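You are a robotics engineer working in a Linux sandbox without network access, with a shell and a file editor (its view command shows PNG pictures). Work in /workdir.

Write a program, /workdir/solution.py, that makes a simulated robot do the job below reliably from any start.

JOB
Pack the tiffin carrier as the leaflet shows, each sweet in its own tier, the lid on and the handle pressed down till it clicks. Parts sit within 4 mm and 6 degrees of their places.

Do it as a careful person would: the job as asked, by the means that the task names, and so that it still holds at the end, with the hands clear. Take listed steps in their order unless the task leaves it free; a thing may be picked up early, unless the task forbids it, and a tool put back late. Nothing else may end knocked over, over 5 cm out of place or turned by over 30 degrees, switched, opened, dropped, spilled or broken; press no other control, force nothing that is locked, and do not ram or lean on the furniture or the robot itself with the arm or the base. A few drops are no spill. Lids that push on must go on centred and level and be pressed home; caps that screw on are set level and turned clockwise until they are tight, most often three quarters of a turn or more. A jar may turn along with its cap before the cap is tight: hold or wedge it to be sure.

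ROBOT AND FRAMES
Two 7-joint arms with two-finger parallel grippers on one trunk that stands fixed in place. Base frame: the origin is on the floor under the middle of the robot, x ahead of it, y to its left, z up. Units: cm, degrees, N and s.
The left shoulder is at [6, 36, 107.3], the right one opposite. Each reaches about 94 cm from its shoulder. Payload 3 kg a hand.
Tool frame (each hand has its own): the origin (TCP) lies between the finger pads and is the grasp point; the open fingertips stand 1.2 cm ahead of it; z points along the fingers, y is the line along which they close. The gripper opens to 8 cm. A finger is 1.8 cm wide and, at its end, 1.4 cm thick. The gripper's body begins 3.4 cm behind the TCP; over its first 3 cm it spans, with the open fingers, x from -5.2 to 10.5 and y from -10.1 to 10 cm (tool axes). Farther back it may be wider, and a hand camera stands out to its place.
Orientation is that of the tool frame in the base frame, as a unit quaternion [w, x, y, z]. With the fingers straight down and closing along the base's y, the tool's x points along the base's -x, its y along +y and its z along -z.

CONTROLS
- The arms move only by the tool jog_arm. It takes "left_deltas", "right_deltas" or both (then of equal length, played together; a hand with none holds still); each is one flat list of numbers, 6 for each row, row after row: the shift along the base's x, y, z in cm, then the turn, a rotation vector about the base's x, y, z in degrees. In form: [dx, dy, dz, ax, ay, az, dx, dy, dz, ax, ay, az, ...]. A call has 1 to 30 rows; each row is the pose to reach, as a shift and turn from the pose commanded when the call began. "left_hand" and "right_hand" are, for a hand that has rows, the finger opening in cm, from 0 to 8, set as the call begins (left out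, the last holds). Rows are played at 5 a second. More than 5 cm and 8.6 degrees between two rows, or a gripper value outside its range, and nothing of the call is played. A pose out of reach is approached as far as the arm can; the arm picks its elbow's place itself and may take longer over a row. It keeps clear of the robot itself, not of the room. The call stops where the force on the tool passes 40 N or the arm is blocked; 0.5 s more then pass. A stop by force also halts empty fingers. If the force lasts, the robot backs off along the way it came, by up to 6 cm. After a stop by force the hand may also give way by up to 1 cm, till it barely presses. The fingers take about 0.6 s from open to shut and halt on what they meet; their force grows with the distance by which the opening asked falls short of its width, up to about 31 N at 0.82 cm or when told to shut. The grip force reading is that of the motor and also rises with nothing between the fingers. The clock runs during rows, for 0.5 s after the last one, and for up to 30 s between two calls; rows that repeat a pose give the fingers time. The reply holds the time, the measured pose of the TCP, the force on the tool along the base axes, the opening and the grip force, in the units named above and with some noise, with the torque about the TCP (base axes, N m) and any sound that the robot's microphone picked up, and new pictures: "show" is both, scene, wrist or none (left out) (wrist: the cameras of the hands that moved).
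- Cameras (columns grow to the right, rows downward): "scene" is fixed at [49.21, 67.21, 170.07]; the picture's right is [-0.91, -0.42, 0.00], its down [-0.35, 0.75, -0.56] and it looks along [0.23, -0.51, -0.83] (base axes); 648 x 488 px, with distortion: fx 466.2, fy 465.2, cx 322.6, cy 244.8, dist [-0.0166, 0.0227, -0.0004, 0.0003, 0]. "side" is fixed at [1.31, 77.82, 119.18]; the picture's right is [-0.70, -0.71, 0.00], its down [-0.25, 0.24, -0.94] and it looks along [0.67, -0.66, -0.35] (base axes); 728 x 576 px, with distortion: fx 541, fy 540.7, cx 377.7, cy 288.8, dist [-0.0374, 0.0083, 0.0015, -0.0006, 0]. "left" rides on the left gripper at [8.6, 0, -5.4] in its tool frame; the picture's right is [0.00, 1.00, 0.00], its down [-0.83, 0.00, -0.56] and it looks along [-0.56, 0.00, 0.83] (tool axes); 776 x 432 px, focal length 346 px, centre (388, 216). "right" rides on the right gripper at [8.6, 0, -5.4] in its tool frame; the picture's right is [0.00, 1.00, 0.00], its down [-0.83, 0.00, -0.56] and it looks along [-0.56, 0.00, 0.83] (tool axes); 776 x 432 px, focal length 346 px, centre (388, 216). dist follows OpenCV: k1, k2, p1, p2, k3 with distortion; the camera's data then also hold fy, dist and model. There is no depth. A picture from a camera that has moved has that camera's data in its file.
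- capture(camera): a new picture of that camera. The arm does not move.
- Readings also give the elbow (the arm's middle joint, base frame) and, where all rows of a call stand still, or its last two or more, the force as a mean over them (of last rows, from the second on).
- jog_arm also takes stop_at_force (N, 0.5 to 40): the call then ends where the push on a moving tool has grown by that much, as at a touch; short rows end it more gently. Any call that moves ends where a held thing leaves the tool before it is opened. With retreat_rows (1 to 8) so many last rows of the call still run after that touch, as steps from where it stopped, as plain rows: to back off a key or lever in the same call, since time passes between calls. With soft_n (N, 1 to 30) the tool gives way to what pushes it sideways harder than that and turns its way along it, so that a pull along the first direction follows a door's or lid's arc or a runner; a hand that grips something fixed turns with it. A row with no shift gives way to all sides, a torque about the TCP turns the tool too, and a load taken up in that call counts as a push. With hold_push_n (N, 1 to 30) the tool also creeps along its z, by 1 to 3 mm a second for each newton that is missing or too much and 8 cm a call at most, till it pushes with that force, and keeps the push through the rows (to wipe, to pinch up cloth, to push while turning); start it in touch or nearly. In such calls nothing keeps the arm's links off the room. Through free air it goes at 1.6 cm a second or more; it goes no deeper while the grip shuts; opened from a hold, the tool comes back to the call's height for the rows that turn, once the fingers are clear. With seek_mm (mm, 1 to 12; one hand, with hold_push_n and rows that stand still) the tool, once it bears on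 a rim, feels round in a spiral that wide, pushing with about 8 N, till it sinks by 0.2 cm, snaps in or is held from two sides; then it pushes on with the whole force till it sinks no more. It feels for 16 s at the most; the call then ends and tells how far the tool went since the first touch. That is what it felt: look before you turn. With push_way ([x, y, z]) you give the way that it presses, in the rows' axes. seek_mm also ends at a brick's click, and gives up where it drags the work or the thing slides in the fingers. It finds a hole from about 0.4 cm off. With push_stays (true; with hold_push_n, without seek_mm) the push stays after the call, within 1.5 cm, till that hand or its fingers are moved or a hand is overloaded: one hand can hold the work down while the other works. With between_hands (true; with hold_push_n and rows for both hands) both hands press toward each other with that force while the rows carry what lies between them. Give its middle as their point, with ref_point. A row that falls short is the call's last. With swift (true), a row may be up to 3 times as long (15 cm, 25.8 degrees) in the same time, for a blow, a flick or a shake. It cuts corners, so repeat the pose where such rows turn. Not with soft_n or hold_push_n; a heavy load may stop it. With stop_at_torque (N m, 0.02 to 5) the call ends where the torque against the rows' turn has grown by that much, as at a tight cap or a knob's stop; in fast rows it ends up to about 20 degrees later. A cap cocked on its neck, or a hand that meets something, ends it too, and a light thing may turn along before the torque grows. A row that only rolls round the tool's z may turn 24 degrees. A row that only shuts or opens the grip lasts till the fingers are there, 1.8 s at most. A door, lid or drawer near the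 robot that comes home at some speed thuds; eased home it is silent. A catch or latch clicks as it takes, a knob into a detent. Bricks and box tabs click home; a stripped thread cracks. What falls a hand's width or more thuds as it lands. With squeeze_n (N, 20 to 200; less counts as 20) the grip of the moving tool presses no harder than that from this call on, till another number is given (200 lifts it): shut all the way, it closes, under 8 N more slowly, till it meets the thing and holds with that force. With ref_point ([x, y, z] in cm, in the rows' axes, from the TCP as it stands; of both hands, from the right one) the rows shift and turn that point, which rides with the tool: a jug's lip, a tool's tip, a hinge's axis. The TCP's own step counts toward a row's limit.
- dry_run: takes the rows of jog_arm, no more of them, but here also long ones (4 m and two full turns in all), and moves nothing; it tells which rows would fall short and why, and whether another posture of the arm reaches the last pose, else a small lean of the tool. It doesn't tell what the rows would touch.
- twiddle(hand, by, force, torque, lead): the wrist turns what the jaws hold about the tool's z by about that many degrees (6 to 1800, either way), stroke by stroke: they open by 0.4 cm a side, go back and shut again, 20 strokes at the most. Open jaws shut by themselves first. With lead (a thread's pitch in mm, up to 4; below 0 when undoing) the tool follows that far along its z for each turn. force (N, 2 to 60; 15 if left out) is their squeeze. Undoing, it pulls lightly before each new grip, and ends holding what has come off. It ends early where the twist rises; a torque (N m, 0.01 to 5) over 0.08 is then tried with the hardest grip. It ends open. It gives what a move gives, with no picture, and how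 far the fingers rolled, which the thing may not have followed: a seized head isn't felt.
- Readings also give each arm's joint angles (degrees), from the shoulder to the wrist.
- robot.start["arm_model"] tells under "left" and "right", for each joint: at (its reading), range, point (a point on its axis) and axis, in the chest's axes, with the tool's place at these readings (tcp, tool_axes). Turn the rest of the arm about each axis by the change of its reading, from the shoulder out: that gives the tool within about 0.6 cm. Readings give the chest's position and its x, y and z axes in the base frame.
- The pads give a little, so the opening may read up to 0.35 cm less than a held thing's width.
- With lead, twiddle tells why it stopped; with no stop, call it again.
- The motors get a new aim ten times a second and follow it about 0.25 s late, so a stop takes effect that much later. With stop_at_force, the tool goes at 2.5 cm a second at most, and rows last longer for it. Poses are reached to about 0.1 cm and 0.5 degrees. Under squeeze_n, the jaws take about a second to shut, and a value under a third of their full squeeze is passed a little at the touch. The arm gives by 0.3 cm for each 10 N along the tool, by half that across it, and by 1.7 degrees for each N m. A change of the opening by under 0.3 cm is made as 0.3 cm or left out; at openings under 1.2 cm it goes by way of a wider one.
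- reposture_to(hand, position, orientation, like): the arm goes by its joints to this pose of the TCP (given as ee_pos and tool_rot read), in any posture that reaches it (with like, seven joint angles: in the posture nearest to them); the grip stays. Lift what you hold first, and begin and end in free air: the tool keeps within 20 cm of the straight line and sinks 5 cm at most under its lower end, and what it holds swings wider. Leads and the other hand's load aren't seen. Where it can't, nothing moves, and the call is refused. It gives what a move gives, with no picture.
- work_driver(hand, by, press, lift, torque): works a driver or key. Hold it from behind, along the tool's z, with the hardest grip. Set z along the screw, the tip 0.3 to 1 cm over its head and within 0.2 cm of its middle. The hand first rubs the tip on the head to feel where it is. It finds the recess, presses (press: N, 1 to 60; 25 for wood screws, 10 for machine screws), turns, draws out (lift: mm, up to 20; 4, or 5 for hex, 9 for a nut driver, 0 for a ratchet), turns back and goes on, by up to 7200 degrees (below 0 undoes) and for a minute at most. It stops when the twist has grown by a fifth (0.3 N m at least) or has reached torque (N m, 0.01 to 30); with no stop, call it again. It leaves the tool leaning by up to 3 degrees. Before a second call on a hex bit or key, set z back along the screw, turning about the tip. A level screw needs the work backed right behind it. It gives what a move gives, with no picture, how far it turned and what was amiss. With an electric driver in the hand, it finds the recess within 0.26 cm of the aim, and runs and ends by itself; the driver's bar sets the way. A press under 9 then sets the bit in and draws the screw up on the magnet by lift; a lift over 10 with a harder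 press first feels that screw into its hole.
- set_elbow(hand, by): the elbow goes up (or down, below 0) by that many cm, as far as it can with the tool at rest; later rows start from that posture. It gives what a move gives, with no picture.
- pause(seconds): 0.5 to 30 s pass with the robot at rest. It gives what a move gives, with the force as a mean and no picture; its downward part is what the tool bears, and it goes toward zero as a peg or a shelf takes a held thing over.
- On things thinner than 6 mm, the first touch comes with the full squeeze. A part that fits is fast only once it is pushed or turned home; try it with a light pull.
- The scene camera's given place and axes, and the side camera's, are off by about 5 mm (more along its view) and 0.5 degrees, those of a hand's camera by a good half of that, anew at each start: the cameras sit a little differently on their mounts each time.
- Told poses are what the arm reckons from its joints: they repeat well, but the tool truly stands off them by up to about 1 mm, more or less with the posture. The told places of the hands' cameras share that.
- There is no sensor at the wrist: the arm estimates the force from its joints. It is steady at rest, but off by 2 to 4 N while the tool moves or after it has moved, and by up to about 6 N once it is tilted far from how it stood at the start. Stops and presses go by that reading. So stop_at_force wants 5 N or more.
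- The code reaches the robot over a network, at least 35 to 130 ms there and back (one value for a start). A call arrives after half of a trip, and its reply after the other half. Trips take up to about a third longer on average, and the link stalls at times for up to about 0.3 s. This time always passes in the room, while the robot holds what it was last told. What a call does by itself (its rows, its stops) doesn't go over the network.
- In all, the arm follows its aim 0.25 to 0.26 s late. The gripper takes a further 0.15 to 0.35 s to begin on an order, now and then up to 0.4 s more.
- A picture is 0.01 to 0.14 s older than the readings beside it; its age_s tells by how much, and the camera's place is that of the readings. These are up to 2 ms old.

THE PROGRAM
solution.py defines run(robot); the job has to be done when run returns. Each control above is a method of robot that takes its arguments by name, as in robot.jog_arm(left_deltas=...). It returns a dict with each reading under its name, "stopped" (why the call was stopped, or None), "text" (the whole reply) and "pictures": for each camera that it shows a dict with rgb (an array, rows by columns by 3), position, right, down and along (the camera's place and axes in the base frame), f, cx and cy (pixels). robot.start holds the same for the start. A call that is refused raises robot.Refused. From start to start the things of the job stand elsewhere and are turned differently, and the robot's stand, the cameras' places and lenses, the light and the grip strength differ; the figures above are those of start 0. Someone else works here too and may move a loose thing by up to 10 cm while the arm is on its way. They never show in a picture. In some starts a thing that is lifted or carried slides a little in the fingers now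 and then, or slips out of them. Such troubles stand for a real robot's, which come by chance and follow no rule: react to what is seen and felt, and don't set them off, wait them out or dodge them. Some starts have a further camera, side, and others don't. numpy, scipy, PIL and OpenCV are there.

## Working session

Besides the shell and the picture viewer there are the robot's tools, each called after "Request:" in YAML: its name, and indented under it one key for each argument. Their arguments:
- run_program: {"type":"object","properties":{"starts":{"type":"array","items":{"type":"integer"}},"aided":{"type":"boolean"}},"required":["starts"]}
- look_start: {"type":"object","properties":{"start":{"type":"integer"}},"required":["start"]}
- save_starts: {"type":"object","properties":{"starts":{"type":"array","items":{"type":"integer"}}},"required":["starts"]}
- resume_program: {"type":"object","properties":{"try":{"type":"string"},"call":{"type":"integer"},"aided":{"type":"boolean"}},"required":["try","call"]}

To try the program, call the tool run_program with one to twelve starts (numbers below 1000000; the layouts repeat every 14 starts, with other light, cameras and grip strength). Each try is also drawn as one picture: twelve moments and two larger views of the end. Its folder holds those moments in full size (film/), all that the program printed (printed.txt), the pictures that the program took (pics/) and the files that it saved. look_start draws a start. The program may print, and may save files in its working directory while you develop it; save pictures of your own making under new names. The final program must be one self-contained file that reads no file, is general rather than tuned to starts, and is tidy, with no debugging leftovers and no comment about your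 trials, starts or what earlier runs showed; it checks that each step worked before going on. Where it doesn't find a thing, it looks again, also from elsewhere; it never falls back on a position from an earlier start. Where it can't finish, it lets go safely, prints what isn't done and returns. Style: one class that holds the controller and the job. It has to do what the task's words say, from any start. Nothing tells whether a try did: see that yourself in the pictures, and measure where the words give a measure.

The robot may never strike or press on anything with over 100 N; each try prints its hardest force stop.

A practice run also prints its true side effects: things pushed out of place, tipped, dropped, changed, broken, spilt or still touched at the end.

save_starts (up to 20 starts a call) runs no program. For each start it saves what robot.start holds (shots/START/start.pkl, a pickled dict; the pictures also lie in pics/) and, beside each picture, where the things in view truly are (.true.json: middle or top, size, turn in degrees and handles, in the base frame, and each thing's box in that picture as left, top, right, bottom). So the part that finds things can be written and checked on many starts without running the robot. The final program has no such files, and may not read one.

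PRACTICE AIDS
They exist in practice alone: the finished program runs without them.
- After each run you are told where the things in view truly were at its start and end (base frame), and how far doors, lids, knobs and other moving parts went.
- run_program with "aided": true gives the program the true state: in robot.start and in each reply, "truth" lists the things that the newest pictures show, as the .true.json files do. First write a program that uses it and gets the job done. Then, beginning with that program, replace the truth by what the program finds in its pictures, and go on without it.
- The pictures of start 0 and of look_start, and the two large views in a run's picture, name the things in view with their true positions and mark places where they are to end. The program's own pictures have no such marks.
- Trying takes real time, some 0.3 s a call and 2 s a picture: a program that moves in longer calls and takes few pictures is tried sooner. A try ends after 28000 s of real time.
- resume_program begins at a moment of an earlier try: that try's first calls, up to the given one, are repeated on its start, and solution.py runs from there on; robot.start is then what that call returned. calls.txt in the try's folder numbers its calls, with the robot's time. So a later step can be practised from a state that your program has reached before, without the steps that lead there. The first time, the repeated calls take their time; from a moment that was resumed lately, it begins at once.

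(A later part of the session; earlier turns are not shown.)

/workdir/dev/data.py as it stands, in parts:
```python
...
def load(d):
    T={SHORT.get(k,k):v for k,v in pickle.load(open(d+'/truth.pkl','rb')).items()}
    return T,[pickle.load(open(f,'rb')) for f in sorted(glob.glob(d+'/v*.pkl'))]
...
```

Request:
run_program:
  starts: [82,83,84,85,86,87,88,89,90,91,92,93]
  aided: false

```text
start 82: the program ran to its end; ended at 492 s after 324 calls; force stops 0; side effects: none; picture: runs/039_start82/film.png
truly, at the start (base frame, cm): tiffin frame middle [65.0, 27.8, 80.7], turned -30.0 degrees; green tiffin tier middle [91.7, 30.4, 74.6], turned -87.0 degrees; palm cake middle [68.6, -33.7, 73.6], turned -34.0 degrees; yellow tiffin tier middle [63.3, 5.8, 74.6], turned -85.0 degrees; cotton cake middle [78.5, 13.0, 73.6], turned -46.0 degrees; blue tiffin tier middle [88.3, -8.4, 74.6], turned -24.0 degrees; coconut custard middle [70.5, -16.6, 74.2], turned -49.0 degrees; tiffin lid middle [76.6, 52.1, 73.8], turned -150.0 degrees; tiffin handle middle [84.0, -25.5, 73.3], turned -22.0 degrees; sweets board middle [65.4, -14.9, 72.4], turned -90.0 degrees
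truly, at the end (base frame, cm): 
Trouble: the coconut custard slipped out of the fingers.
Trouble: the coconut custard isn't seen in the carrier.
Trouble: the coconut custard isn't seen in the carrier.
Trouble: the coconut custard isn't seen in the carrier.
Trouble: the coconut custard isn't seen in the carrier.
Trouble: the coconut custard isn't seen in the carrier.
Trouble: the coconut custard isn't seen in the carrier.
Trouble: the coconut custard isn't seen in the carrier.
Trouble: the coconut custard isn't seen in the carrier.
Trouble: the coconut custard isn't seen in the carrier.
Not packed: coconut custard, lid, handle.

start 83: the program ran to its end; ended at 512 s after 355 calls; force stops 0; side effects: none; picture: runs/039_start83/film.png
truly, at the start (base frame, cm): tiffin frame middle [78.6, 12.2, 80.7], turned 47.0 degrees; green tiffin tier middle [82.8, 31.8, 74.6], turned -144.0 degrees; palm cake middle [58.3, -25.1, 74.0], turned 174.0 degrees; yellow tiffin tier middle [64.1, 32.8, 74.6], turned -112.0 degrees; cotton cake middle [64.4, 0.7, 73.6], turned 74.0 degrees; blue tiffin tier middle [77.7, -11.4, 74.6], turned -108.0 degrees; coconut custard middle [62.3, 11.5, 73.6], turned -7.0 degrees; tiffin lid middle [83.5, 54.7, 73.8], turned -96.0 degrees; tiffin handle middle [91.1, -30.9, 73.3], turned 140.0 degrees; sweets board middle [64.5, -15.0, 72.4], turned -90.0 degrees
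truly, at the end (base frame, cm): tiffin frame middle [78.7, 12.2, 80.7], turned 48.0 degrees; green tiffin tier middle [78.7, 12.1, 74.9], turned -132.0 degrees; palm cake middle [78.7, 12.2, 74.5], turned -137.0 degrees; yellow tiffin tier middle [78.7, 12.1, 79.7], turned -132.0 degrees; cotton cake middle [78.8, 12.1, 79.3], turned 77.0 degrees; blue tiffin tier middle [78.8, 12.2, 84.5], turned -132.0 degrees; coconut custard middle [78.8, 12.2, 84.1], turned -94.0 degrees; tiffin lid middle [78.8, 12.2, 88.3], turned -153.0 degrees; tiffin handle middle [78.7, 12.2, 91.5], turned -132.0 degrees
Trouble: the handle slipped out of the fingers.
The carrier is packed and its handle has clicked.

start 84: the program ran to its end; ended at 460 s after 349 calls; force stops 0; side effects: none; picture: runs/039_start84/film.png
truly, at the start (base frame, cm): tiffin frame middle [76.3, 3.9, 80.7], turned -92.0 degrees; green tiffin tier middle [88.2, 30.6, 74.6], turned -96.0 degrees; palm cake middle [61.5, -35.6, 73.6], turned 131.0 degrees; yellow tiffin tier middle [69.9, 22.8, 74.6], turned -180.0 degrees; cotton cake middle [61.1, -12.4, 74.4], turned 113.0 degrees; blue tiffin tier middle [81.3, -14.1, 74.6], turned -152.0 degrees; coconut custard middle [60.8, -21.0, 74.4], turned 173.0 degrees; tiffin lid middle [72.7, 51.1, 73.8], turned -52.0 degrees; tiffin handle middle [81.3, -33.6, 73.3], turned -150.0 degrees; sweets board middle [63.6, -18.4, 72.4], turned -104.0 degrees
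truly, at the end (base frame, cm): tiffin frame middle [71.0, 3.1, 80.7], turned -91.0 degrees; green tiffin tier middle [70.9, 3.1, 74.9], turned 89.0 degrees; palm cake middle [71.0, 3.1, 74.5], turned 146.0 degrees; yellow tiffin tier middle [71.0, 3.1, 79.7], turned -90.0 degrees; cotton cake middle [71.0, 3.2, 79.3], turned 96.0 degrees; blue tiffin tier middle [70.9, 3.1, 84.5], turned -91.0 degrees; coconut custard middle [70.9, 3.3, 84.1], turned 82.0 degrees; tiffin lid middle [71.0, 3.2, 88.3], turned -83.0 degrees; tiffin handle middle [71.0, 3.1, 91.5], turned -91.0 degrees
The carrier is packed and its handle has clicked.

start 85: the program ran to its end; ended at 480 s after 348 calls; force stops 0; side effects: none; picture: runs/039_start85/film.png
truly, at the start (base frame, cm): tiffin frame middle [71.6, 10.5, 80.7], turned 84.0 degrees; green tiffin tier middle [84.0, 28.2, 74.6], turned -108.0 degrees; palm cake middle [62.9, -25.4, 74.1], turned 52.0 degrees; yellow tiffin tier middle [64.8, 41.8, 74.6], turned -78.0 degrees; cotton cake middle [61.8, -14.0, 74.4], turned 171.0 degrees; blue tiffin tier middle [85.4, -3.4, 74.6], turned -86.0 degrees; coconut custard middle [66.4, 25.8, 73.6], turned 72.0 degrees; tiffin lid middle [82.1, 48.7, 73.8], turned 146.0 degrees; tiffin handle middle [78.5, -21.3, 73.3], turned 161.0 degrees; sweets board middle [62.4, -12.6, 72.4], turned -84.0 degrees
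truly, at the end (base frame, cm): tiffin frame middle [68.1, 8.0, 80.7], turned 90.0 degrees; green tiffin tier middle [68.0, 7.9, 74.9], turned 90.0 degrees; palm cake middle [68.0, 7.8, 74.5], turned 83.0 degrees; yellow tiffin tier middle [68.0, 7.9, 79.7], turned -90.0 degrees; cotton cake middle [67.9, 8.0, 79.3], turned -143.0 degrees; blue tiffin tier middle [68.0, 8.0, 84.5], turned -90.0 degrees; coconut custard middle [68.1, 8.0, 84.1], turned 132.0 degrees; tiffin lid middle [68.1, 8.1, 88.3], turned 116.0 degrees; tiffin handle middle [68.1, 8.0, 91.5], turned -90.0 degrees
The carrier is packed and its handle has clicked.

start 86: the program ran to its end; ended at 473 s after 341 calls; force stops 0; side effects: none; picture: runs/039_start86/film.png
truly, at the start (base frame, cm): tiffin frame middle [82.5, 24.8, 80.7], turned 26.0 degrees; green tiffin tier middle [81.2, 59.3, 74.6], turned 71.0 degrees; palm cake middle [71.2, -18.1, 73.6], turned 16.0 degrees; yellow tiffin tier middle [71.4, 41.3, 74.6], turned 168.0 degrees; cotton cake middle [65.0, 20.9, 74.4], turned -179.0 degrees; blue tiffin tier middle [83.7, 5.9, 74.6], turned -31.0 degrees; coconut custard middle [58.9, -1.8, 73.6], turned -68.0 degrees; tiffin lid middle [63.7, 63.3, 73.8], turned -72.0 degrees; tiffin handle middle [90.3, -14.6, 73.3], turned 140.0 degrees; sweets board middle [65.9, 10.1, 72.4], turned -76.0 degrees
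truly, at the end (base frame, cm): tiffin frame middle [82.6, 24.8, 80.7], turned 25.0 degrees; green tiffin tier middle [82.6, 24.8, 74.9], turned 25.0 degrees; palm cake middle [82.6, 24.8, 74.5], turned 131.0 degrees; yellow tiffin tier middle [82.6, 24.9, 79.7], turned -155.0 degrees; cotton cake middle [82.7, 24.8, 79.3], turned -148.0 degrees; blue tiffin tier middle [82.6, 24.8, 84.5], turned 25.0 degrees; coconut custard middle [82.6, 24.8, 84.1], turned -43.0 degrees; tiffin lid middle [82.6, 24.8, 88.3], turned -108.0 degrees; tiffin handle middle [82.6, 24.8, 91.5], turned 25.0 degrees
Trouble: the palm cake isn't where it was.
The carrier is packed and its handle has clicked.

start 87: the program ran to its end; ended at 489 s after 357 calls; force stops 0; side effects: none; picture: runs/039_start87/film.png
truly, at the start (base frame, cm): tiffin frame middle [80.9, 12.3, 80.7], turned -84.0 degrees; green tiffin tier middle [84.9, 32.8, 74.6], turned -174.0 degrees; palm cake middle [66.0, -19.3, 74.1], turned 74.0 degrees; yellow tiffin tier middle [65.6, 31.6, 74.6], turned -24.0 degrees; cotton cake middle [66.6, 16.9, 73.6], turned -112.0 degrees; blue tiffin tier middle [82.0, -8.0, 74.6], turned -23.0 degrees; coconut custard middle [58.8, 18.6, 73.6], turned 89.0 degrees; tiffin lid middle [86.5, 56.3, 73.8], turned 140.0 degrees; tiffin handle middle [79.7, -23.0, 73.3], turned 170.0 degrees; sweets board middle [64.6, -6.8, 72.4], turned -85.0 degrees
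truly, at the end (base frame, cm): tiffin frame middle [76.1, 6.9, 80.7], turned -90.0 degrees; green tiffin tier middle [76.1, 6.9, 74.9], turned -90.0 degrees; palm cake middle [76.0, 6.9, 74.5], turned 46.0 degrees; yellow tiffin tier middle [76.1, 6.9, 79.7], turned -90.0 degrees; cotton cake middle [76.0, 6.8, 79.3], turned -157.0 degrees; blue tiffin tier middle [76.1, 6.9, 84.5], turned -90.0 degrees; coconut custard middle [76.1, 6.9, 84.1], turned 163.0 degrees; tiffin lid middle [76.0, 6.9, 88.3], turned 81.0 degrees; tiffin handle middle [76.1, 6.9, 91.5], turned -91.0 degrees
The carrier is packed and its handle has clicked.

start 88: the program ran to its end; ended at 504 s after 376 calls; force stops 0; side effects: none; picture: runs/039_start88/film.png
truly, at the start (base frame, cm): tiffin frame middle [83.0, 14.7, 80.7], turned 151.0 degrees; green tiffin tier middle [87.6, 38.8, 74.6], turned 74.0 degrees; palm cake middle [74.7, -31.9, 73.6], turned 152.0 degrees; yellow tiffin tier middle [65.8, 34.5, 74.6], turned 4.0 degrees; cotton cake middle [59.9, -9.9, 74.4], turned 47.0 degrees; blue tiffin tier middle [86.7, -7.3, 74.6], turned 105.0 degrees; coconut custard middle [74.9, -22.6, 73.6], turned 96.0 degrees; tiffin lid middle [70.8, 52.0, 73.8], turned -179.0 degrees; tiffin handle middle [71.8, -3.6, 73.3], turned 87.0 degrees; sweets board middle [61.5, -2.7, 72.4], turned -91.0 degrees
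truly, at the end (base frame, cm): tiffin frame middle [61.9, 15.9, 80.7], turned -91.0 degrees; green tiffin tier middle [61.9, 15.9, 74.9], turned -91.0 degrees; palm cake middle [61.9, 16.0, 74.5], turned -162.0 degrees; yellow tiffin tier middle [61.9, 16.0, 79.7], turned -91.0 degrees; cotton cake middle [62.1, 16.2, 79.3], turned 45.0 degrees; blue tiffin tier middle [61.9, 16.0, 84.5], turned 89.0 degrees; coconut custard middle [61.8, 16.0, 84.1], turned 155.0 degrees; tiffin lid middle [61.8, 15.9, 88.3], turned 151.0 degrees; tiffin handle middle [61.9, 15.9, 91.5], turned -91.0 degrees
Trouble: the frame isn't where it was.
Trouble: the blue tier slipped out of the fingers.
The carrier is packed and its handle has clicked.

start 89: the program ran to its end; ended at 535 s after 383 calls; force stops 0; side effects: none; picture: runs/039_start89/film.png
truly, at the start (base frame, cm): tiffin frame middle [81.7, 13.3, 80.7], turned 107.0 degrees; green tiffin tier middle [82.9, 34.5, 74.6], turned 5.0 degrees; palm cake middle [67.9, 6.7, 73.6], turned 141.0 degrees; yellow tiffin tier middle [64.1, 23.4, 74.6], turned -36.0 degrees; cotton cake middle [57.7, -11.5, 73.6], turned -47.0 degrees; blue tiffin tier middle [79.2, -12.7, 74.6], turned -88.0 degrees; coconut custard middle [60.8, -22.6, 74.1], turned 69.0 degrees; tiffin lid middle [90.7, 50.8, 73.8], turned 180.0 degrees; tiffin handle middle [79.6, -30.0, 73.3], turned -148.0 degrees; sweets board middle [64.5, -10.0, 72.4], turned -90.0 degrees
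truly, at the end (base frame, cm): tiffin frame middle [66.1, 59.9, 80.7], turned 90.0 degrees; green tiffin tier middle [66.1, 59.9, 74.9], turned 90.0 degrees; palm cake middle [66.2, 59.9, 74.5], turned -129.0 degrees; yellow tiffin tier middle [66.1, 59.9, 79.7], turned -90.0 degrees; cotton cake middle [66.3, 59.8, 79.3], turned -16.0 degrees; blue tiffin tier middle [66.1, 59.8, 84.5], turned -90.0 degrees; coconut custard middle [66.2, 59.8, 84.1], turned 22.0 degrees; tiffin lid middle [66.1, 59.8, 88.3], turned -60.0 degrees; tiffin handle middle [66.1, 59.9, 91.5], turned -90.0 degrees
Trouble: the carrier isn't where it was.
The carrier is packed and its handle has clicked.

start 90: the program ran to its end; ended at 489 s after 336 calls; force stops 0; side effects: none; picture: runs/039_start90/film.png
truly, at the start (base frame, cm): tiffin frame middle [82.7, 10.3, 80.7], turned 100.0 degrees; green tiffin tier middle [85.9, 29.7, 74.6], turned 10.0 degrees; palm cake middle [65.7, -15.0, 74.4], turned 54.0 degrees; yellow tiffin tier middle [63.2, 28.7, 74.6], turned -121.0 degrees; cotton cake middle [62.8, 12.6, 73.6], turned 58.0 degrees; blue tiffin tier middle [79.8, -13.1, 74.6], turned -164.0 degrees; coconut custard middle [66.1, 3.9, 73.6], turned -127.0 degrees; tiffin lid middle [73.9, 48.9, 73.8], turned -48.0 degrees; tiffin handle middle [81.7, -33.7, 73.3], turned 8.0 degrees; sweets board middle [65.3, -16.1, 72.4], turned -90.0 degrees
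truly, at the end (base frame, cm): tiffin frame middle [66.0, 64.9, 80.7], turned 89.0 degrees; green tiffin tier middle [66.0, 64.9, 74.9], turned 88.0 degrees; palm cake middle [66.0, 65.0, 74.5], turned 126.0 degrees; yellow tiffin tier middle [66.0, 64.9, 79.7], turned -92.0 degrees; cotton cake middle [65.9, 65.1, 79.3], turned 113.0 degrees; blue tiffin tier middle [66.1, 64.9, 84.5], turned -92.0 degrees; coconut custard middle [66.0, 64.9, 84.1], turned -158.0 degrees; tiffin lid middle [66.0, 64.9, 88.3], turned -50.0 degrees; tiffin handle middle [66.0, 64.9, 91.5], turned -92.0 degrees
The carrier is packed and its handle has clicked.

start 91: the program ran to its end; ended at 527 s after 365 calls; force stops 0; side effects: none; picture: runs/039_start91/film.png
truly, at the start (base frame, cm): tiffin frame middle [83.4, 18.8, 80.7], turned -110.0 degrees; green tiffin tier middle [85.2, 37.1, 74.6], turned 20.0 degrees; palm cake middle [63.1, 5.2, 73.6], turned -22.0 degrees; yellow tiffin tier middle [66.2, 29.1, 74.6], turned -68.0 degrees; cotton cake middle [71.6, 13.2, 73.6], turned 92.0 degrees; blue tiffin tier middle [87.0, -2.4, 74.6], turned -89.0 degrees; coconut custard middle [65.2, -10.0, 74.4], turned -42.0 degrees; tiffin lid middle [70.0, 55.9, 73.8], turned 119.0 degrees; tiffin handle middle [90.1, -20.8, 73.3], turned 1.0 degrees; sweets board middle [68.7, -12.4, 72.4], turned -79.0 degrees
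truly, at the end (base frame, cm): tiffin frame middle [71.9, 70.9, 80.7], turned -92.0 degrees; green tiffin tier middle [71.9, 70.8, 74.9], turned 88.0 degrees; palm cake middle [71.8, 70.9, 74.5], turned 80.0 degrees; yellow tiffin tier middle [71.9, 70.8, 79.7], turned -92.0 degrees; cotton cake middle [71.9, 70.8, 79.3], turned 150.0 degrees; blue tiffin tier middle [71.9, 70.9, 84.5], turned -93.0 degrees; coconut custard middle [71.9, 70.8, 84.1], turned -30.0 degrees; tiffin lid middle [71.9, 70.9, 88.3], turned 43.0 degrees; tiffin handle middle [71.9, 70.9, 91.5], turned -92.0 degrees
Trouble: the green tier isn't where it was.
The carrier is packed and its handle has clicked.

start 92: the program ran to its end; ended at 520 s after 389 calls; force stops 0; side effects: none; picture: runs/039_start92/film.png
truly, at the start (base frame, cm): tiffin frame middle [82.8, 16.9, 80.7], turned 146.0 degrees; green tiffin tier middle [79.8, 39.8, 74.6], turned 156.0 degrees; palm cake middle [60.3, 19.3, 73.6], turned 69.0 degrees; yellow tiffin tier middle [62.3, 35.6, 74.6], turned 101.0 degrees; cotton cake middle [58.8, 2.9, 74.1], turned -121.0 degrees; blue tiffin tier middle [81.5, -1.6, 74.6], turned -91.0 degrees; coconut custard middle [71.9, -25.2, 73.6], turned -157.0 degrees; tiffin lid middle [80.0, 57.0, 73.8], turned -109.0 degrees; tiffin handle middle [85.2, -22.1, 73.3], turned -116.0 degrees; sweets board middle [64.5, -5.0, 72.4], turned -90.0 degrees
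truly, at the end (base frame, cm): tiffin frame middle [75.0, 23.2, 80.7], turned -89.0 degrees; green tiffin tier middle [74.9, 23.3, 74.9], turned 91.0 degrees; palm cake middle [74.8, 23.4, 74.5], turned -95.0 degrees; yellow tiffin tier middle [75.0, 23.3, 79.7], turned 91.0 degrees; cotton cake middle [74.9, 23.2, 79.3], turned -153.0 degrees; blue tiffin tier middle [75.0, 23.3, 84.5], turned -89.0 degrees; coconut custard middle [74.9, 23.3, 84.1], turned 114.0 degrees; tiffin lid middle [75.0, 23.3, 88.3], turned -138.0 degrees; tiffin handle middle [75.0, 23.2, 91.5], turned -89.0 degrees
The carrier is packed and its handle has clicked.

start 93: the program ran to its end; ended at 485 s after 344 calls; force stops 0; side effects: none; picture: runs/039_start93/film.png
truly, at the start (base frame, cm): tiffin frame middle [81.2, 12.1, 80.7], turned -20.0 degrees; green tiffin tier middle [82.9, 48.9, 74.6], turned 53.0 degrees; palm cake middle [63.9, 4.4, 73.6], turned -104.0 degrees; yellow tiffin tier middle [64.2, 17.5, 74.6], turned 101.0 degrees; cotton cake middle [84.1, 28.1, 73.6], turned 39.0 degrees; blue tiffin tier middle [83.1, -6.7, 74.6], turned -175.0 degrees; coconut custard middle [57.5, -5.5, 73.6], turned -110.0 degrees; tiffin lid middle [64.9, 45.3, 73.8], turned -29.0 degrees; tiffin handle middle [78.1, -23.5, 73.3], turned -138.0 degrees; sweets board middle [64.5, -10.0, 72.4], turned -90.0 degrees
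truly, at the end (base frame, cm): tiffin frame middle [73.9, 68.1, 80.7], turned 89.0 degrees; green tiffin tier middle [73.9, 68.2, 74.9], turned 89.0 degrees; palm cake middle [74.0, 68.1, 74.5], turned -105.0 degrees; yellow tiffin tier middle [73.9, 68.2, 79.7], turned 90.0 degrees; cotton cake middle [74.0, 67.9, 79.3], turned -38.0 degrees; blue tiffin tier middle [73.9, 68.2, 84.5], turned -90.0 degrees; coconut custard middle [73.8, 68.1, 84.1], turned -126.0 degrees; tiffin lid middle [73.8, 68.1, 88.3], turned -14.0 degrees; tiffin handle middle [73.9, 68.1, 91.5], turned -91.0 degrees
The carrier is packed and its handle has clicked.
```

View /workdir/runs/039_start82/film.png

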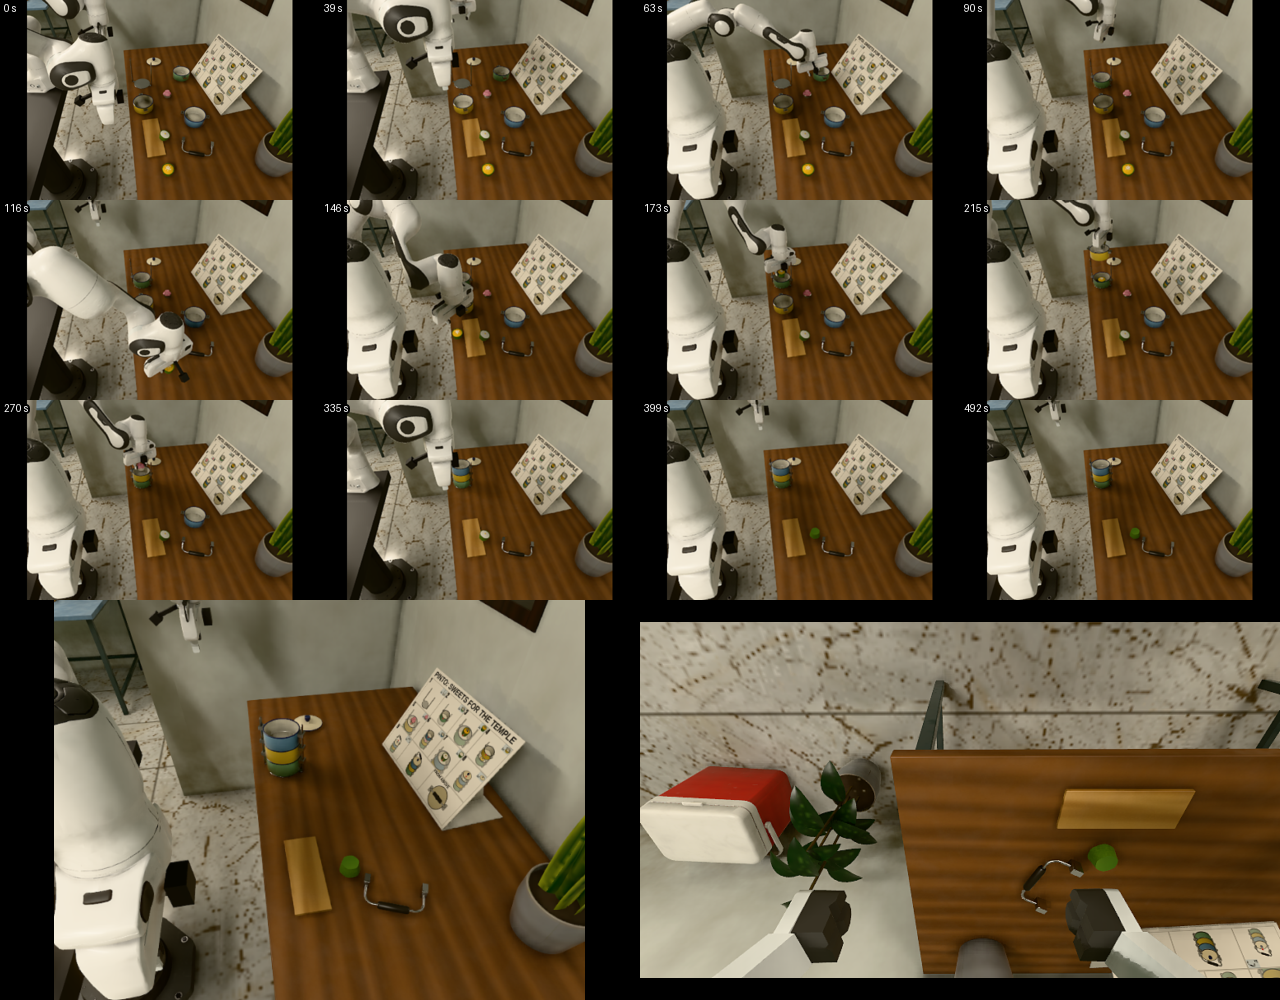

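```bash
cd /workdir; ls runs/039_start82/pics | grep png | tail -60 | tr '\n' ' '; echo; sed -n 225,275p runs/039_start82/calls.txt | cut -c1-170
```

```text
140_left.png 143_right.png 147_left.png 150_left.png 156_left.png 160_left.png 165_left.png 175_left.png 177_left.png 179_right.png 184_left.png 186_left.png 195_left.png 199_left.png 202_left.png 212_left.png 214_left.png 217_right.png 222_right.png 224_right.png 230_right.png 234_right.png 239_right.png 249_right.png 252_right.png 255_left.png 259_right.png 261_right.png 269_right.png 277_right.png 279_left.png 281_right.png 283_left.png 287_left.png 290_right.png 294_left.png 296_left.png 298_right.png 303_left.png 305_left.png 307_right.png 311_left.png 313_left.png 316_right.png 320_left.png 322_left.png 324_right.png 328_left.png 331_left.png 333_right.png 337_left.png 339_left.png 341_right.png 345_left.png 347_left.png 350_right.png 354_left.png 356_left.png 358_right.png 362_left.png 
225 341.0 s capture
226 342.5 s jog_arm
227 342.7 s capture
228 343.9 s jog_arm
229 346.1 s jog_arm
230 348.0 s jog_arm
231 349.1 s pause
232 350.2 s pause
233 351.4 s pause
234 352.6 s jog_arm
235 352.8 s capture
236 354.0 s pause
237 355.1 s pause
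238 356.3 s pause
239 357.3 s jog_arm
240 359.0 s jog_arm
241 360.8 s jog_arm
242 360.9 s capture
243 363.2 s jog_arm
244 363.4 s capture
245 367.2 s jog_arm
246 367.3 s capture
247 370.4 s jog_arm
248 370.5 s capture
249 377.2 s jog_arm
250 378.0 s jog_arm
251 378.2 s capture
252 383.6 s jog_arm
253 384.6 s jog_arm
254 384.8 s capture
255 389.0 s jog_arm
256 390.7 s jog_arm
257 391.5 s jog_arm
258 391.7 s capture
259 394.7 s jog_arm
260 394.8 s capture
261 396.9 s jog_arm
262 397.0 s capture
263 399.5 s jog_arm
264 402.1 s jog_arm
265 403.0 s jog_arm
266 403.1 s capture
267 406.1 s jog_arm
268 406.2 s capture
269 408.5 s jog_arm
270 408.6 s capture
271 411.1 s jog_arm
272 414.3 s jog_arm
273 415.1 s jog_arm
274 415.4 s capture
275 419.1 s jog_arm
```

```bash
cd /workdir; python - <<'E'
from PIL import Image
ims=[Image.open(f'runs/039_start82/pics/{n}.png').convert('RGB') for n in ['259_right','261_right','269_right','277_right']]
W,H=ims[0].size
m=Image.new('RGB',(2*W,2*H))
for i,im in enumerate(ims): m.paste(im,((i%2)*W,(i//2)*H))
m.save('/tmp/m.png')
E
sed -n 215,226p runs/039_start82/calls.txt; ls runs/039_start82/film; cat dev/src/9_debug.txt
```

```text
215 326.5 s jog_arm
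216 326.6 s capture
217 331.6 s jog_arm
218 333.4 s jog_arm
219 333.6 s capture
220 335.2 s jog_arm
221 335.4 s capture
222 338.0 s jog_arm
223 339.6 s jog_arm
224 340.9 s jog_arm
225 341.0 s capture
226 342.5 s jog_arm
00_0s.png
01_39s.png
02_63s.png
03_90s.png
04_116s.png
05_146s.png
06_173s.png
07_215s.png
08_270s.png
09_335s.png
10_399s.png
11_492s.png


# ---- dev only
import pickle, time, traceback
np.set_printoptions(precision=2, suppress=True, linewidth=200)
SHORT={'tiffin frame':'frame','green tiffin tier':'green tier','yellow tiffin tier':'yellow tier','blue tiffin tier':'blue tier','tiffin lid':'lid','tiffin handle':'handle','sweets board':'board'}
LOG=open('log.txt','w')
def log(*a): print(*a,file=LOG,flush=True)
class Spy:
    def __init__(s,r): s.r=r; s.start=r.start; s.Refused=r.Refused; s.truth={}; s.n=0; s.last={}; s.prev=''; s.calls=0; s.t=0
    def jog_arm(s,**k):
        r=s.r.jog_arm(**k); s.calls+=1; s.t=r['time_s']; h='left' if 'left_deltas' in k else 'right'
        if r['stopped'] or r.get('heard') or 'short' in r['text'] or 'stop_at_force' in k or (h+'_hand' in k and abs(np.array(k[h+'_deltas'])).max()<1e-3):
            log('   c%d t%.0f'%(s.calls,s.t),h[0],r[h+'_ee_pos'],'F',r[h+'_contact_force'],'w',k.get(h+'_hand'),r[h+'_width'],r[h+'_gripper_force'],(r['stopped'] or '')[:45],r.get('heard') or '',*([r[h+'_joint angles'],r['text'][max(r['text'].find('short')-60,0):][:260].replace(chr(10),' ')] if 'short' in r['text'] else []))
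        return r
    def capture(s,**k):
        r=s.r.capture(**k); s.calls+=1; s.truth={SHORT.get(t['name'],t['name']):t for t in r.get('truth',[])}
        for n,t in s.truth.items():
            o=s.last.get(n); s.last[n]=t
            if o and n!=getattr(DEBUG,'cur','') and norm(np.subtract(o['centre'],t['centre']))>0.5 and not (n==s.prev): log('  TRUE-MOVE c%d'%s.calls,n,o['centre'],t['centre'],o['yaw'],t['yaw'],t['tilt'])
        return r
    def reposture_to(s,**k):
        s.calls+=1; r=s.r.reposture_to(**k); log('  REPOSTURE c%d'%s.calls,k['hand'],r[k['hand']+'_joint angles'],r['stopped']); return r
    def __getattr__(s,n):
        def f(**k):
            s.calls+=1; return getattr(s.r,n)(**k)
        return f
def overlay(view,items,others=()):
    im=cv2.resize(view.raw,None,fx=1.5,fy=1.5)
    for k,(p,T) in enumerate(items):
        o=items[:k]+items[k+1:]+list(others); uv=outline(view,p,T,o)[1]; m=match_edges(view,p,T,o,2)
        for q,hh in zip(uv,m.hits if m else []): cv2.circle(im,tuple(np.round((q+.5)*1.5-.5).astype(int)),1,(0,255,0) if hh else (255,0,0),-1)
    return im[...,::-1]
SIZE={'frame':17.5,'lid':3.6,'handle':7.5,**{n:5.2 for n in TIERS},**{n:3.3 for n in SWEETS}}
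_mv=make_view
def make_view(picture,hand,width,corr):
    v=_mv(picture,hand,width,corr); v.raw=picture['rgb']; v.args=(picture,hand,width,corr); return v
class Dbg(TiffinPacker):
    def err(s,name,T,view=None):
        t=(view.truth if view else s.robot.truth).get(name)
        if not t: return ''
        e=carry(T,(0,0,SIZE[name]/2))-t['centre']
        return 'err%s yaw%.1f tilt%.1f/%s'%(e,(heading(T[:,0])-t['yaw']+90)%180-90 if name not in SWEETS+['lid'] else 0,tilt_of(T),t['tilt'])
    def look(s,hand):
        v=super().look(hand); v.truth=s.robot.truth; v.id=s.robot.calls
        pickle.dump(dict(args=v.args,truth=v.truth,places=s.places,loads=s.loads,packed=s.packed,bare=s.bare,tools={h:s.tool(h) for h in SIDES}),open('v%03d.pkl'%v.id,'wb')); return v
    def observe(s,views,seek=()):
        old=dict(s.places); seen=super().observe(views,seek); v=views[-1]
        moved=['%s %.1f'%(n,apart(old[n],s.places[n])[0]) for n in old if apart(old[n],s.places[n])[0]>1]
        miss=[n for n,(p,w) in s.world().items() if n not in seen and views_of(p,w,views,s.others(n))]
        cur=getattr(s,'cur','frame'); cur=cur if cur in s.places else 'frame'
        if len(views)==1 or moved or miss: log('  obs c%d'%v.id,cur,s.err(cur,s.places[cur],v) if cur in seen else 'UNSEEN','MOVED %s'%moved if moved else '','MISS %s'%miss if miss else '')
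        return seen
    def pick(s,name,plan):
        s.robot.prev=getattr(s,'cur',''); s.cur=name; log('PICK c%d'%s.robot.calls,name,plan.hand,'cost %.1f'%plan.cost,'lean',plan.grip.lean,'yaw',plan.grip.yaw,'slant %.0f'%apart(plan.grip.pose,plan.grip.held)[1],'from',s.places[name][:3,3],'to',plan.goal[:3,3]); return super().pick(name,plan)
    def grip_forces(s,hand):
        f=super().grip_forces(hand); log('   forces c%d'%s.robot.calls,s.width(hand),f); return f
    def convey(s,hand,target):
        c=s.robot.calls; t=s.robot.t; super().convey(hand,target); log('  conveyed c%d-%d %.0fs'%(c,s.robot.calls,s.robot.t-t))
    def append(s,e):
        if e[0]=='load':
            _,hand,load,view,found,fits=e; d=inv(s.tool(hand))@found.pose@inv(load.pose)
            log('  load c%d'%view.id,load.name,'sup %.2f/%.2f n%d'%(fits[0].support,fits[-1].support,found.seen),'d',d[:3,3],turn_of(d).round(1),s.err(load.name,found.pose,view))
        if e[0]=='lower': log('  lowered',s.tool(e[1])[:3,3]-e[2][:3,3])
        if e[0]=='seat':
            _,name,view,where,seat,turn=e; t=view.truth
            log('  SEAT c%d'%view.id,name,(where-seat)[:3,3],'%.1f'%turn,s.err(name,where,view),'true',(np.array(t[name]['centre'])-t['frame']['centre']+[0,0,8.75-SIZE[name]/2]) if name in t and 'frame' in t else '')
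        if e[0]=='note': log(*e[1:])
def run(robot):
    global DEBUG
    DEBUG=job=Dbg(Spy(robot))
    try: job.run()
    except Exception: log(traceback.format_exc()); print(traceback.format_exc()[-300:])
    import resource; print('MB',resource.getrusage(0).ru_maxrss//1000,'t',job.robot.t,'calls',job.robot.calls,'packed',job.packed)
```

View /tmp/m.png

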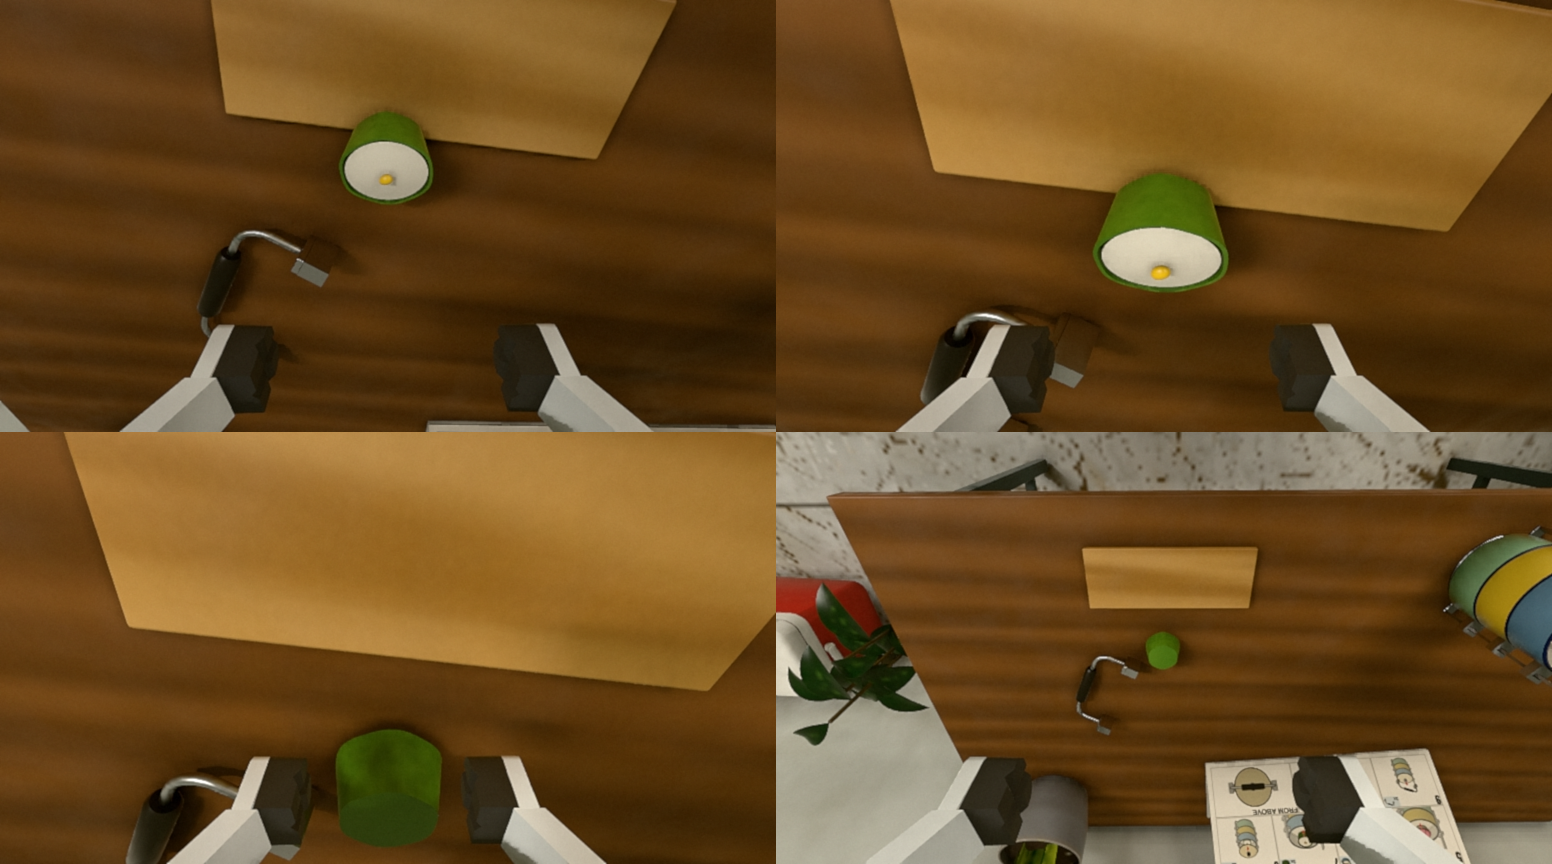

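```bash
cd /workdir; cp solution.py dev/final_038.py; cp solution.py dev/keep_final.py; cat dev/mk.sh
cat > solution.py <<'E'
import numpy as np
def run(robot):
    def show(tag):
        r=robot.capture(camera='right')
        for t in r.get('truth',[]):
            if 'custard' in t['name']: print(tag,r['right_ee_pos'],r['right_tool_rot'],r['right_width'],r['right_gripper_force'],t['centre'],t['yaw'],t['tilt'])
    show('start')
    for i in range(3):
        r=robot.jog_arm(right_deltas=[0,0,0.8,0,0,0]); print(r['stopped'],r.get('heard')); show('lift')
E
```

```text
#!/bin/bash
cd /workdir/dev; cat src/[1-5]*.py > /tmp/clean.py
if [ "$1" = final ]; then grep -v 'DEBUG' /tmp/clean.py > ../solution.py; else cat /tmp/clean.py src/9_debug.txt $1 > ../solution.py; fi
python3 -c "import ast;ast.parse(open('/workdir/solution.py').read())"; wc -l ../solution.py
```

Request:
resume_program:
  try: "039_start82"
  call: 233
  aided: true

```text
start 82: the program crashed; ended at 352 s after 1 calls; force stops 0; side effects: pinto sweet white is still touched; picture: runs/040_start82/film.png
truly, at the start (base frame, cm): tiffin frame middle [65.0, 27.8, 80.7], turned -30.0 degrees; green tiffin tier middle [91.7, 30.4, 74.6], turned -87.0 degrees; palm cake middle [68.6, -33.7, 73.6], turned -34.0 degrees; yellow tiffin tier middle [63.3, 5.8, 74.6], turned -85.0 degrees; cotton cake middle [78.5, 13.0, 73.6], turned -46.0 degrees; blue tiffin tier middle [88.3, -8.4, 74.6], turned -24.0 degrees; coconut custard middle [70.5, -16.6, 74.2], turned -49.0 degrees; tiffin lid middle [76.6, 52.1, 73.8], turned -150.0 degrees; tiffin handle middle [84.0, -25.5, 73.3], turned -22.0 degrees; sweets board middle [65.4, -14.9, 72.4], turned -90.0 degrees
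truly, at the end (base frame, cm): tiffin frame middle [65.0, 27.8, 80.7], turned -29.0 degrees; green tiffin tier middle [65.0, 27.8, 74.9], turned 151.0 degrees; palm cake middle [64.9, 27.8, 74.5], turned -93.0 degrees; yellow tiffin tier middle [65.0, 27.8, 79.7], turned -29.0 degrees; cotton cake middle [64.9, 27.8, 79.3], turned 0.0 degrees; blue tiffin tier middle [65.0, 27.7, 84.5], turned -29.0 degrees; coconut custard middle [70.5, -16.6, 74.2], turned -49.0 degrees; tiffin lid middle [76.6, 52.1, 73.8], turned -150.0 degrees; tiffin handle middle [84.0, -25.5, 73.3], turned -22.0 degrees; sweets board middle [65.4, -14.9, 72.4], turned -90.0 degrees
Traceback (most recent call last):
  File "solution.py", line 7, in run
    show('start')
    ~~~~^^^^^^^^^
  File "solution.py", line 6, in show
    if 'custard' in t['name']: print(tag,r['right_ee_pos'],r['right_tool_rot'],r['right_width'],r['right_gripper_force'],t['centre'],t['yaw'],t['tilt'])
                                         ~^^^^^^^^^^^^^^^^
KeyError: 'right_ee_pos'
```

```bash
cd /workdir; cat > solution.py <<'E'
import numpy as np
def run(robot):
    def show(tag,r):
        c=robot.capture(camera='right')
        for t in c.get('truth',[]):
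            if 'custard' in t['name']: print(tag,r['right_ee_pos'],r['right_tool_rot'],r['right_width'],r['right_gripper_force'],t['centre'],t['yaw'],t['tilt'])
    show('start',robot.start)
    for i in range(3):
        r=robot.jog_arm(right_deltas=[0,0,0.8,0,0,0]); print(r['stopped'],r.get('heard')); show('lift',r)
E
```

```text
(no output)
```

Request:
resume_program:
  try: "039_start82"
  call: 233
  aided: true

```text
start 82: the program ran to its end; ended at 355 s after 7 calls; force stops 0; side effects: pinto sweet white is still touched; picture: runs/041_start82/film.png
truly, at the start (base frame, cm): tiffin frame middle [65.0, 27.8, 80.7], turned -30.0 degrees; green tiffin tier middle [91.7, 30.4, 74.6], turned -87.0 degrees; palm cake middle [68.6, -33.7, 73.6], turned -34.0 degrees; yellow tiffin tier middle [63.3, 5.8, 74.6], turned -85.0 degrees; cotton cake middle [78.5, 13.0, 73.6], turned -46.0 degrees; blue tiffin tier middle [88.3, -8.4, 74.6], turned -24.0 degrees; coconut custard middle [70.5, -16.6, 74.2], turned -49.0 degrees; tiffin lid middle [76.6, 52.1, 73.8], turned -150.0 degrees; tiffin handle middle [84.0, -25.5, 73.3], turned -22.0 degrees; sweets board middle [65.4, -14.9, 72.4], turned -90.0 degrees
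truly, at the end (base frame, cm): tiffin frame middle [65.0, 27.8, 80.7], turned -29.0 degrees; green tiffin tier middle [65.0, 27.8, 74.9], turned 151.0 degrees; yellow tiffin tier middle [65.0, 27.8, 79.7], turned -29.0 degrees; blue tiffin tier middle [65.0, 27.7, 84.5], turned -29.0 degrees; coconut custard middle [70.5, -16.7, 76.6], turned -49.0 degrees; tiffin lid middle [76.6, 52.1, 73.8], turned -150.0 degrees; tiffin handle middle [84.0, -25.5, 73.3], turned -22.0 degrees; sweets board middle [65.4, -14.9, 72.4], turned -90.0 degrees
start [70.84, -16.61, 75.25] [-0.001, -0.066, 0.998, -0.002] 4.64 2.0 [70.5, -16.6, 74.2] -49.0 20
None None
lift [70.81, -16.6, 76.07] [-0.001, -0.066, 0.998, -0.002] 4.64 2.1 [70.5, -16.6, 75.0] -49.0 20
None None
lift [70.82, -16.64, 76.8] [-0.001, -0.066, 0.998, -0.002] 4.64 1.2 [70.5, -16.7, 75.8] -49.0 20
None None
lift [70.82, -16.61, 77.66] [0.0, -0.066, 0.998, -0.002] 4.64 2.1 [70.5, -16.7, 76.6] -49.0 20
```

```bash
cd /workdir; cat > solution.py <<'E'
import numpy as np
def run(robot):
    def show(tag,r):
        c=robot.capture(camera='right')
        for t in c.get('truth',[]):
            if 'custard' in t['name']: print(tag,r['right_ee_pos'],r['right_width'],r['right_gripper_force'],t['centre'],t['yaw'],t['tilt'])
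    r=robot.jog_arm(right_deltas=[0,0,2.5,0,0,0]); print(r['stopped'],r.get('heard')); show('lift',r)
    r=robot.pause(seconds=1); show('wait',r)
E
python - <<'E'
import json,glob
for n in ['269_right']:
    print(json.load(open(f'/workdir/runs/039_start82/pics/{n}.json')))
E
```

```text
{'position': [62.44, -17.7, 83.18], 'right': [-0.1322, 0.9912, -0.0033], 'down': [0.8202, 0.1112, 0.5611], 'along': [0.5566, 0.0715, -0.8277], 'f': 346.5, 'cx': 388.0, 'cy': 216.0, 'age_s': 0.019}
```

Request:
resume_program:
  try: "039_start82"
  call: 233
  aided: true

```text
start 82: the program ran to its end; ended at 354 s after 4 calls; force stops 0; side effects: pinto sweet white is still touched; picture: runs/042_start82/film.png
truly, at the start (base frame, cm): tiffin frame middle [65.0, 27.8, 80.7], turned -30.0 degrees; green tiffin tier middle [91.7, 30.4, 74.6], turned -87.0 degrees; palm cake middle [68.6, -33.7, 73.6], turned -34.0 degrees; yellow tiffin tier middle [63.3, 5.8, 74.6], turned -85.0 degrees; cotton cake middle [78.5, 13.0, 73.6], turned -46.0 degrees; blue tiffin tier middle [88.3, -8.4, 74.6], turned -24.0 degrees; coconut custard middle [70.5, -16.6, 74.2], turned -49.0 degrees; tiffin lid middle [76.6, 52.1, 73.8], turned -150.0 degrees; tiffin handle middle [84.0, -25.5, 73.3], turned -22.0 degrees; sweets board middle [65.4, -14.9, 72.4], turned -90.0 degrees
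truly, at the end (base frame, cm): tiffin frame middle [65.0, 27.8, 80.7], turned -29.0 degrees; green tiffin tier middle [65.0, 27.8, 74.9], turned 151.0 degrees; yellow tiffin tier middle [65.0, 27.8, 79.7], turned -29.0 degrees; blue tiffin tier middle [65.0, 27.7, 84.5], turned -29.0 degrees; coconut custard middle [70.5, -16.6, 76.7], turned -49.0 degrees; tiffin lid middle [76.6, 52.1, 73.8], turned -150.0 degrees; tiffin handle middle [84.0, -25.5, 73.3], turned -22.0 degrees; sweets board middle [65.4, -14.9, 72.4], turned -90.0 degrees
None None
lift [70.85, -16.58, 77.76] 4.64 2.1 [70.5, -16.6, 76.7] -49.0 20
wait [70.86, -16.57, 77.75] 4.64 1.8 [70.5, -16.6, 76.7] -49.0 20
```

```bash
cd /workdir; cat > solution.py <<'E'
import numpy as np
def run(robot):
    def show(tag,r):
        c=robot.capture(camera='right')
        for t in c.get('truth',[]):
            if 'custard' in t['name']: print(tag,r['right_ee_pos'],r['right_width'],r['right_gripper_force'],t['centre'],t['yaw'],t['tilt'])
    print(robot.start['text'][:300]); show('start',robot.start)
    r=robot.pause(seconds=1); show('wait',r)
E
```

```text
(no output)
```

Request:
resume_program:
  try: "039_start82"
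  call: 234
  aided: true

```text
start 82: the program ran to its end; ended at 354 s after 3 calls; force stops 0; side effects: pinto sweet white is still touched; picture: runs/043_start82/film.png
truly, at the start (base frame, cm): tiffin frame middle [65.0, 27.8, 80.7], turned -30.0 degrees; green tiffin tier middle [91.7, 30.4, 74.6], turned -87.0 degrees; palm cake middle [68.6, -33.7, 73.6], turned -34.0 degrees; yellow tiffin tier middle [63.3, 5.8, 74.6], turned -85.0 degrees; cotton cake middle [78.5, 13.0, 73.6], turned -46.0 degrees; blue tiffin tier middle [88.3, -8.4, 74.6], turned -24.0 degrees; coconut custard middle [70.5, -16.6, 74.2], turned -49.0 degrees; tiffin lid middle [76.6, 52.1, 73.8], turned -150.0 degrees; tiffin handle middle [84.0, -25.5, 73.3], turned -22.0 degrees; sweets board middle [65.4, -14.9, 72.4], turned -90.0 degrees
truly, at the end (base frame, cm): tiffin frame middle [65.0, 27.8, 80.7], turned -29.0 degrees; green tiffin tier middle [65.0, 27.8, 74.9], turned 151.0 degrees; yellow tiffin tier middle [65.0, 27.8, 79.7], turned -29.0 degrees; blue tiffin tier middle [65.0, 27.7, 84.5], turned -29.0 degrees; coconut custard middle [70.5, -16.6, 76.7], turned -49.0 degrees; tiffin lid middle [76.6, 52.1, 73.8], turned -150.0 degrees; tiffin handle middle [84.0, -25.5, 73.3], turned -22.0 degrees; sweets board middle [65.4, -14.9, 72.4], turned -90.0 degrees
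time_s: 352.4
left_ee_pos: [43.97, 44.1, 107.97]
left_tool_rot: [0.001, 0.0, 1.0, -0.002]
left_contact_force: [-1.5, 1.5, -0.1]
left_moment: [0.04, -0.13, 0.01]
left_width: 8.0
left_gripper_force: 0.0
left_joint angles: [-8.7, -28.6, -3.2, 145.9, -1.5, 62.6, -10.8]
left_elbow: [-1.9, 35.29, 139.01]

start [70.88, -16.6, 77.72] 4.64 2.1 [70.5, -16.6, 76.7] -49.0 20
wait [70.89, -16.59, 77.72] 4.64 2.4 [70.5, -16.6, 76.7] -49.0 20
```

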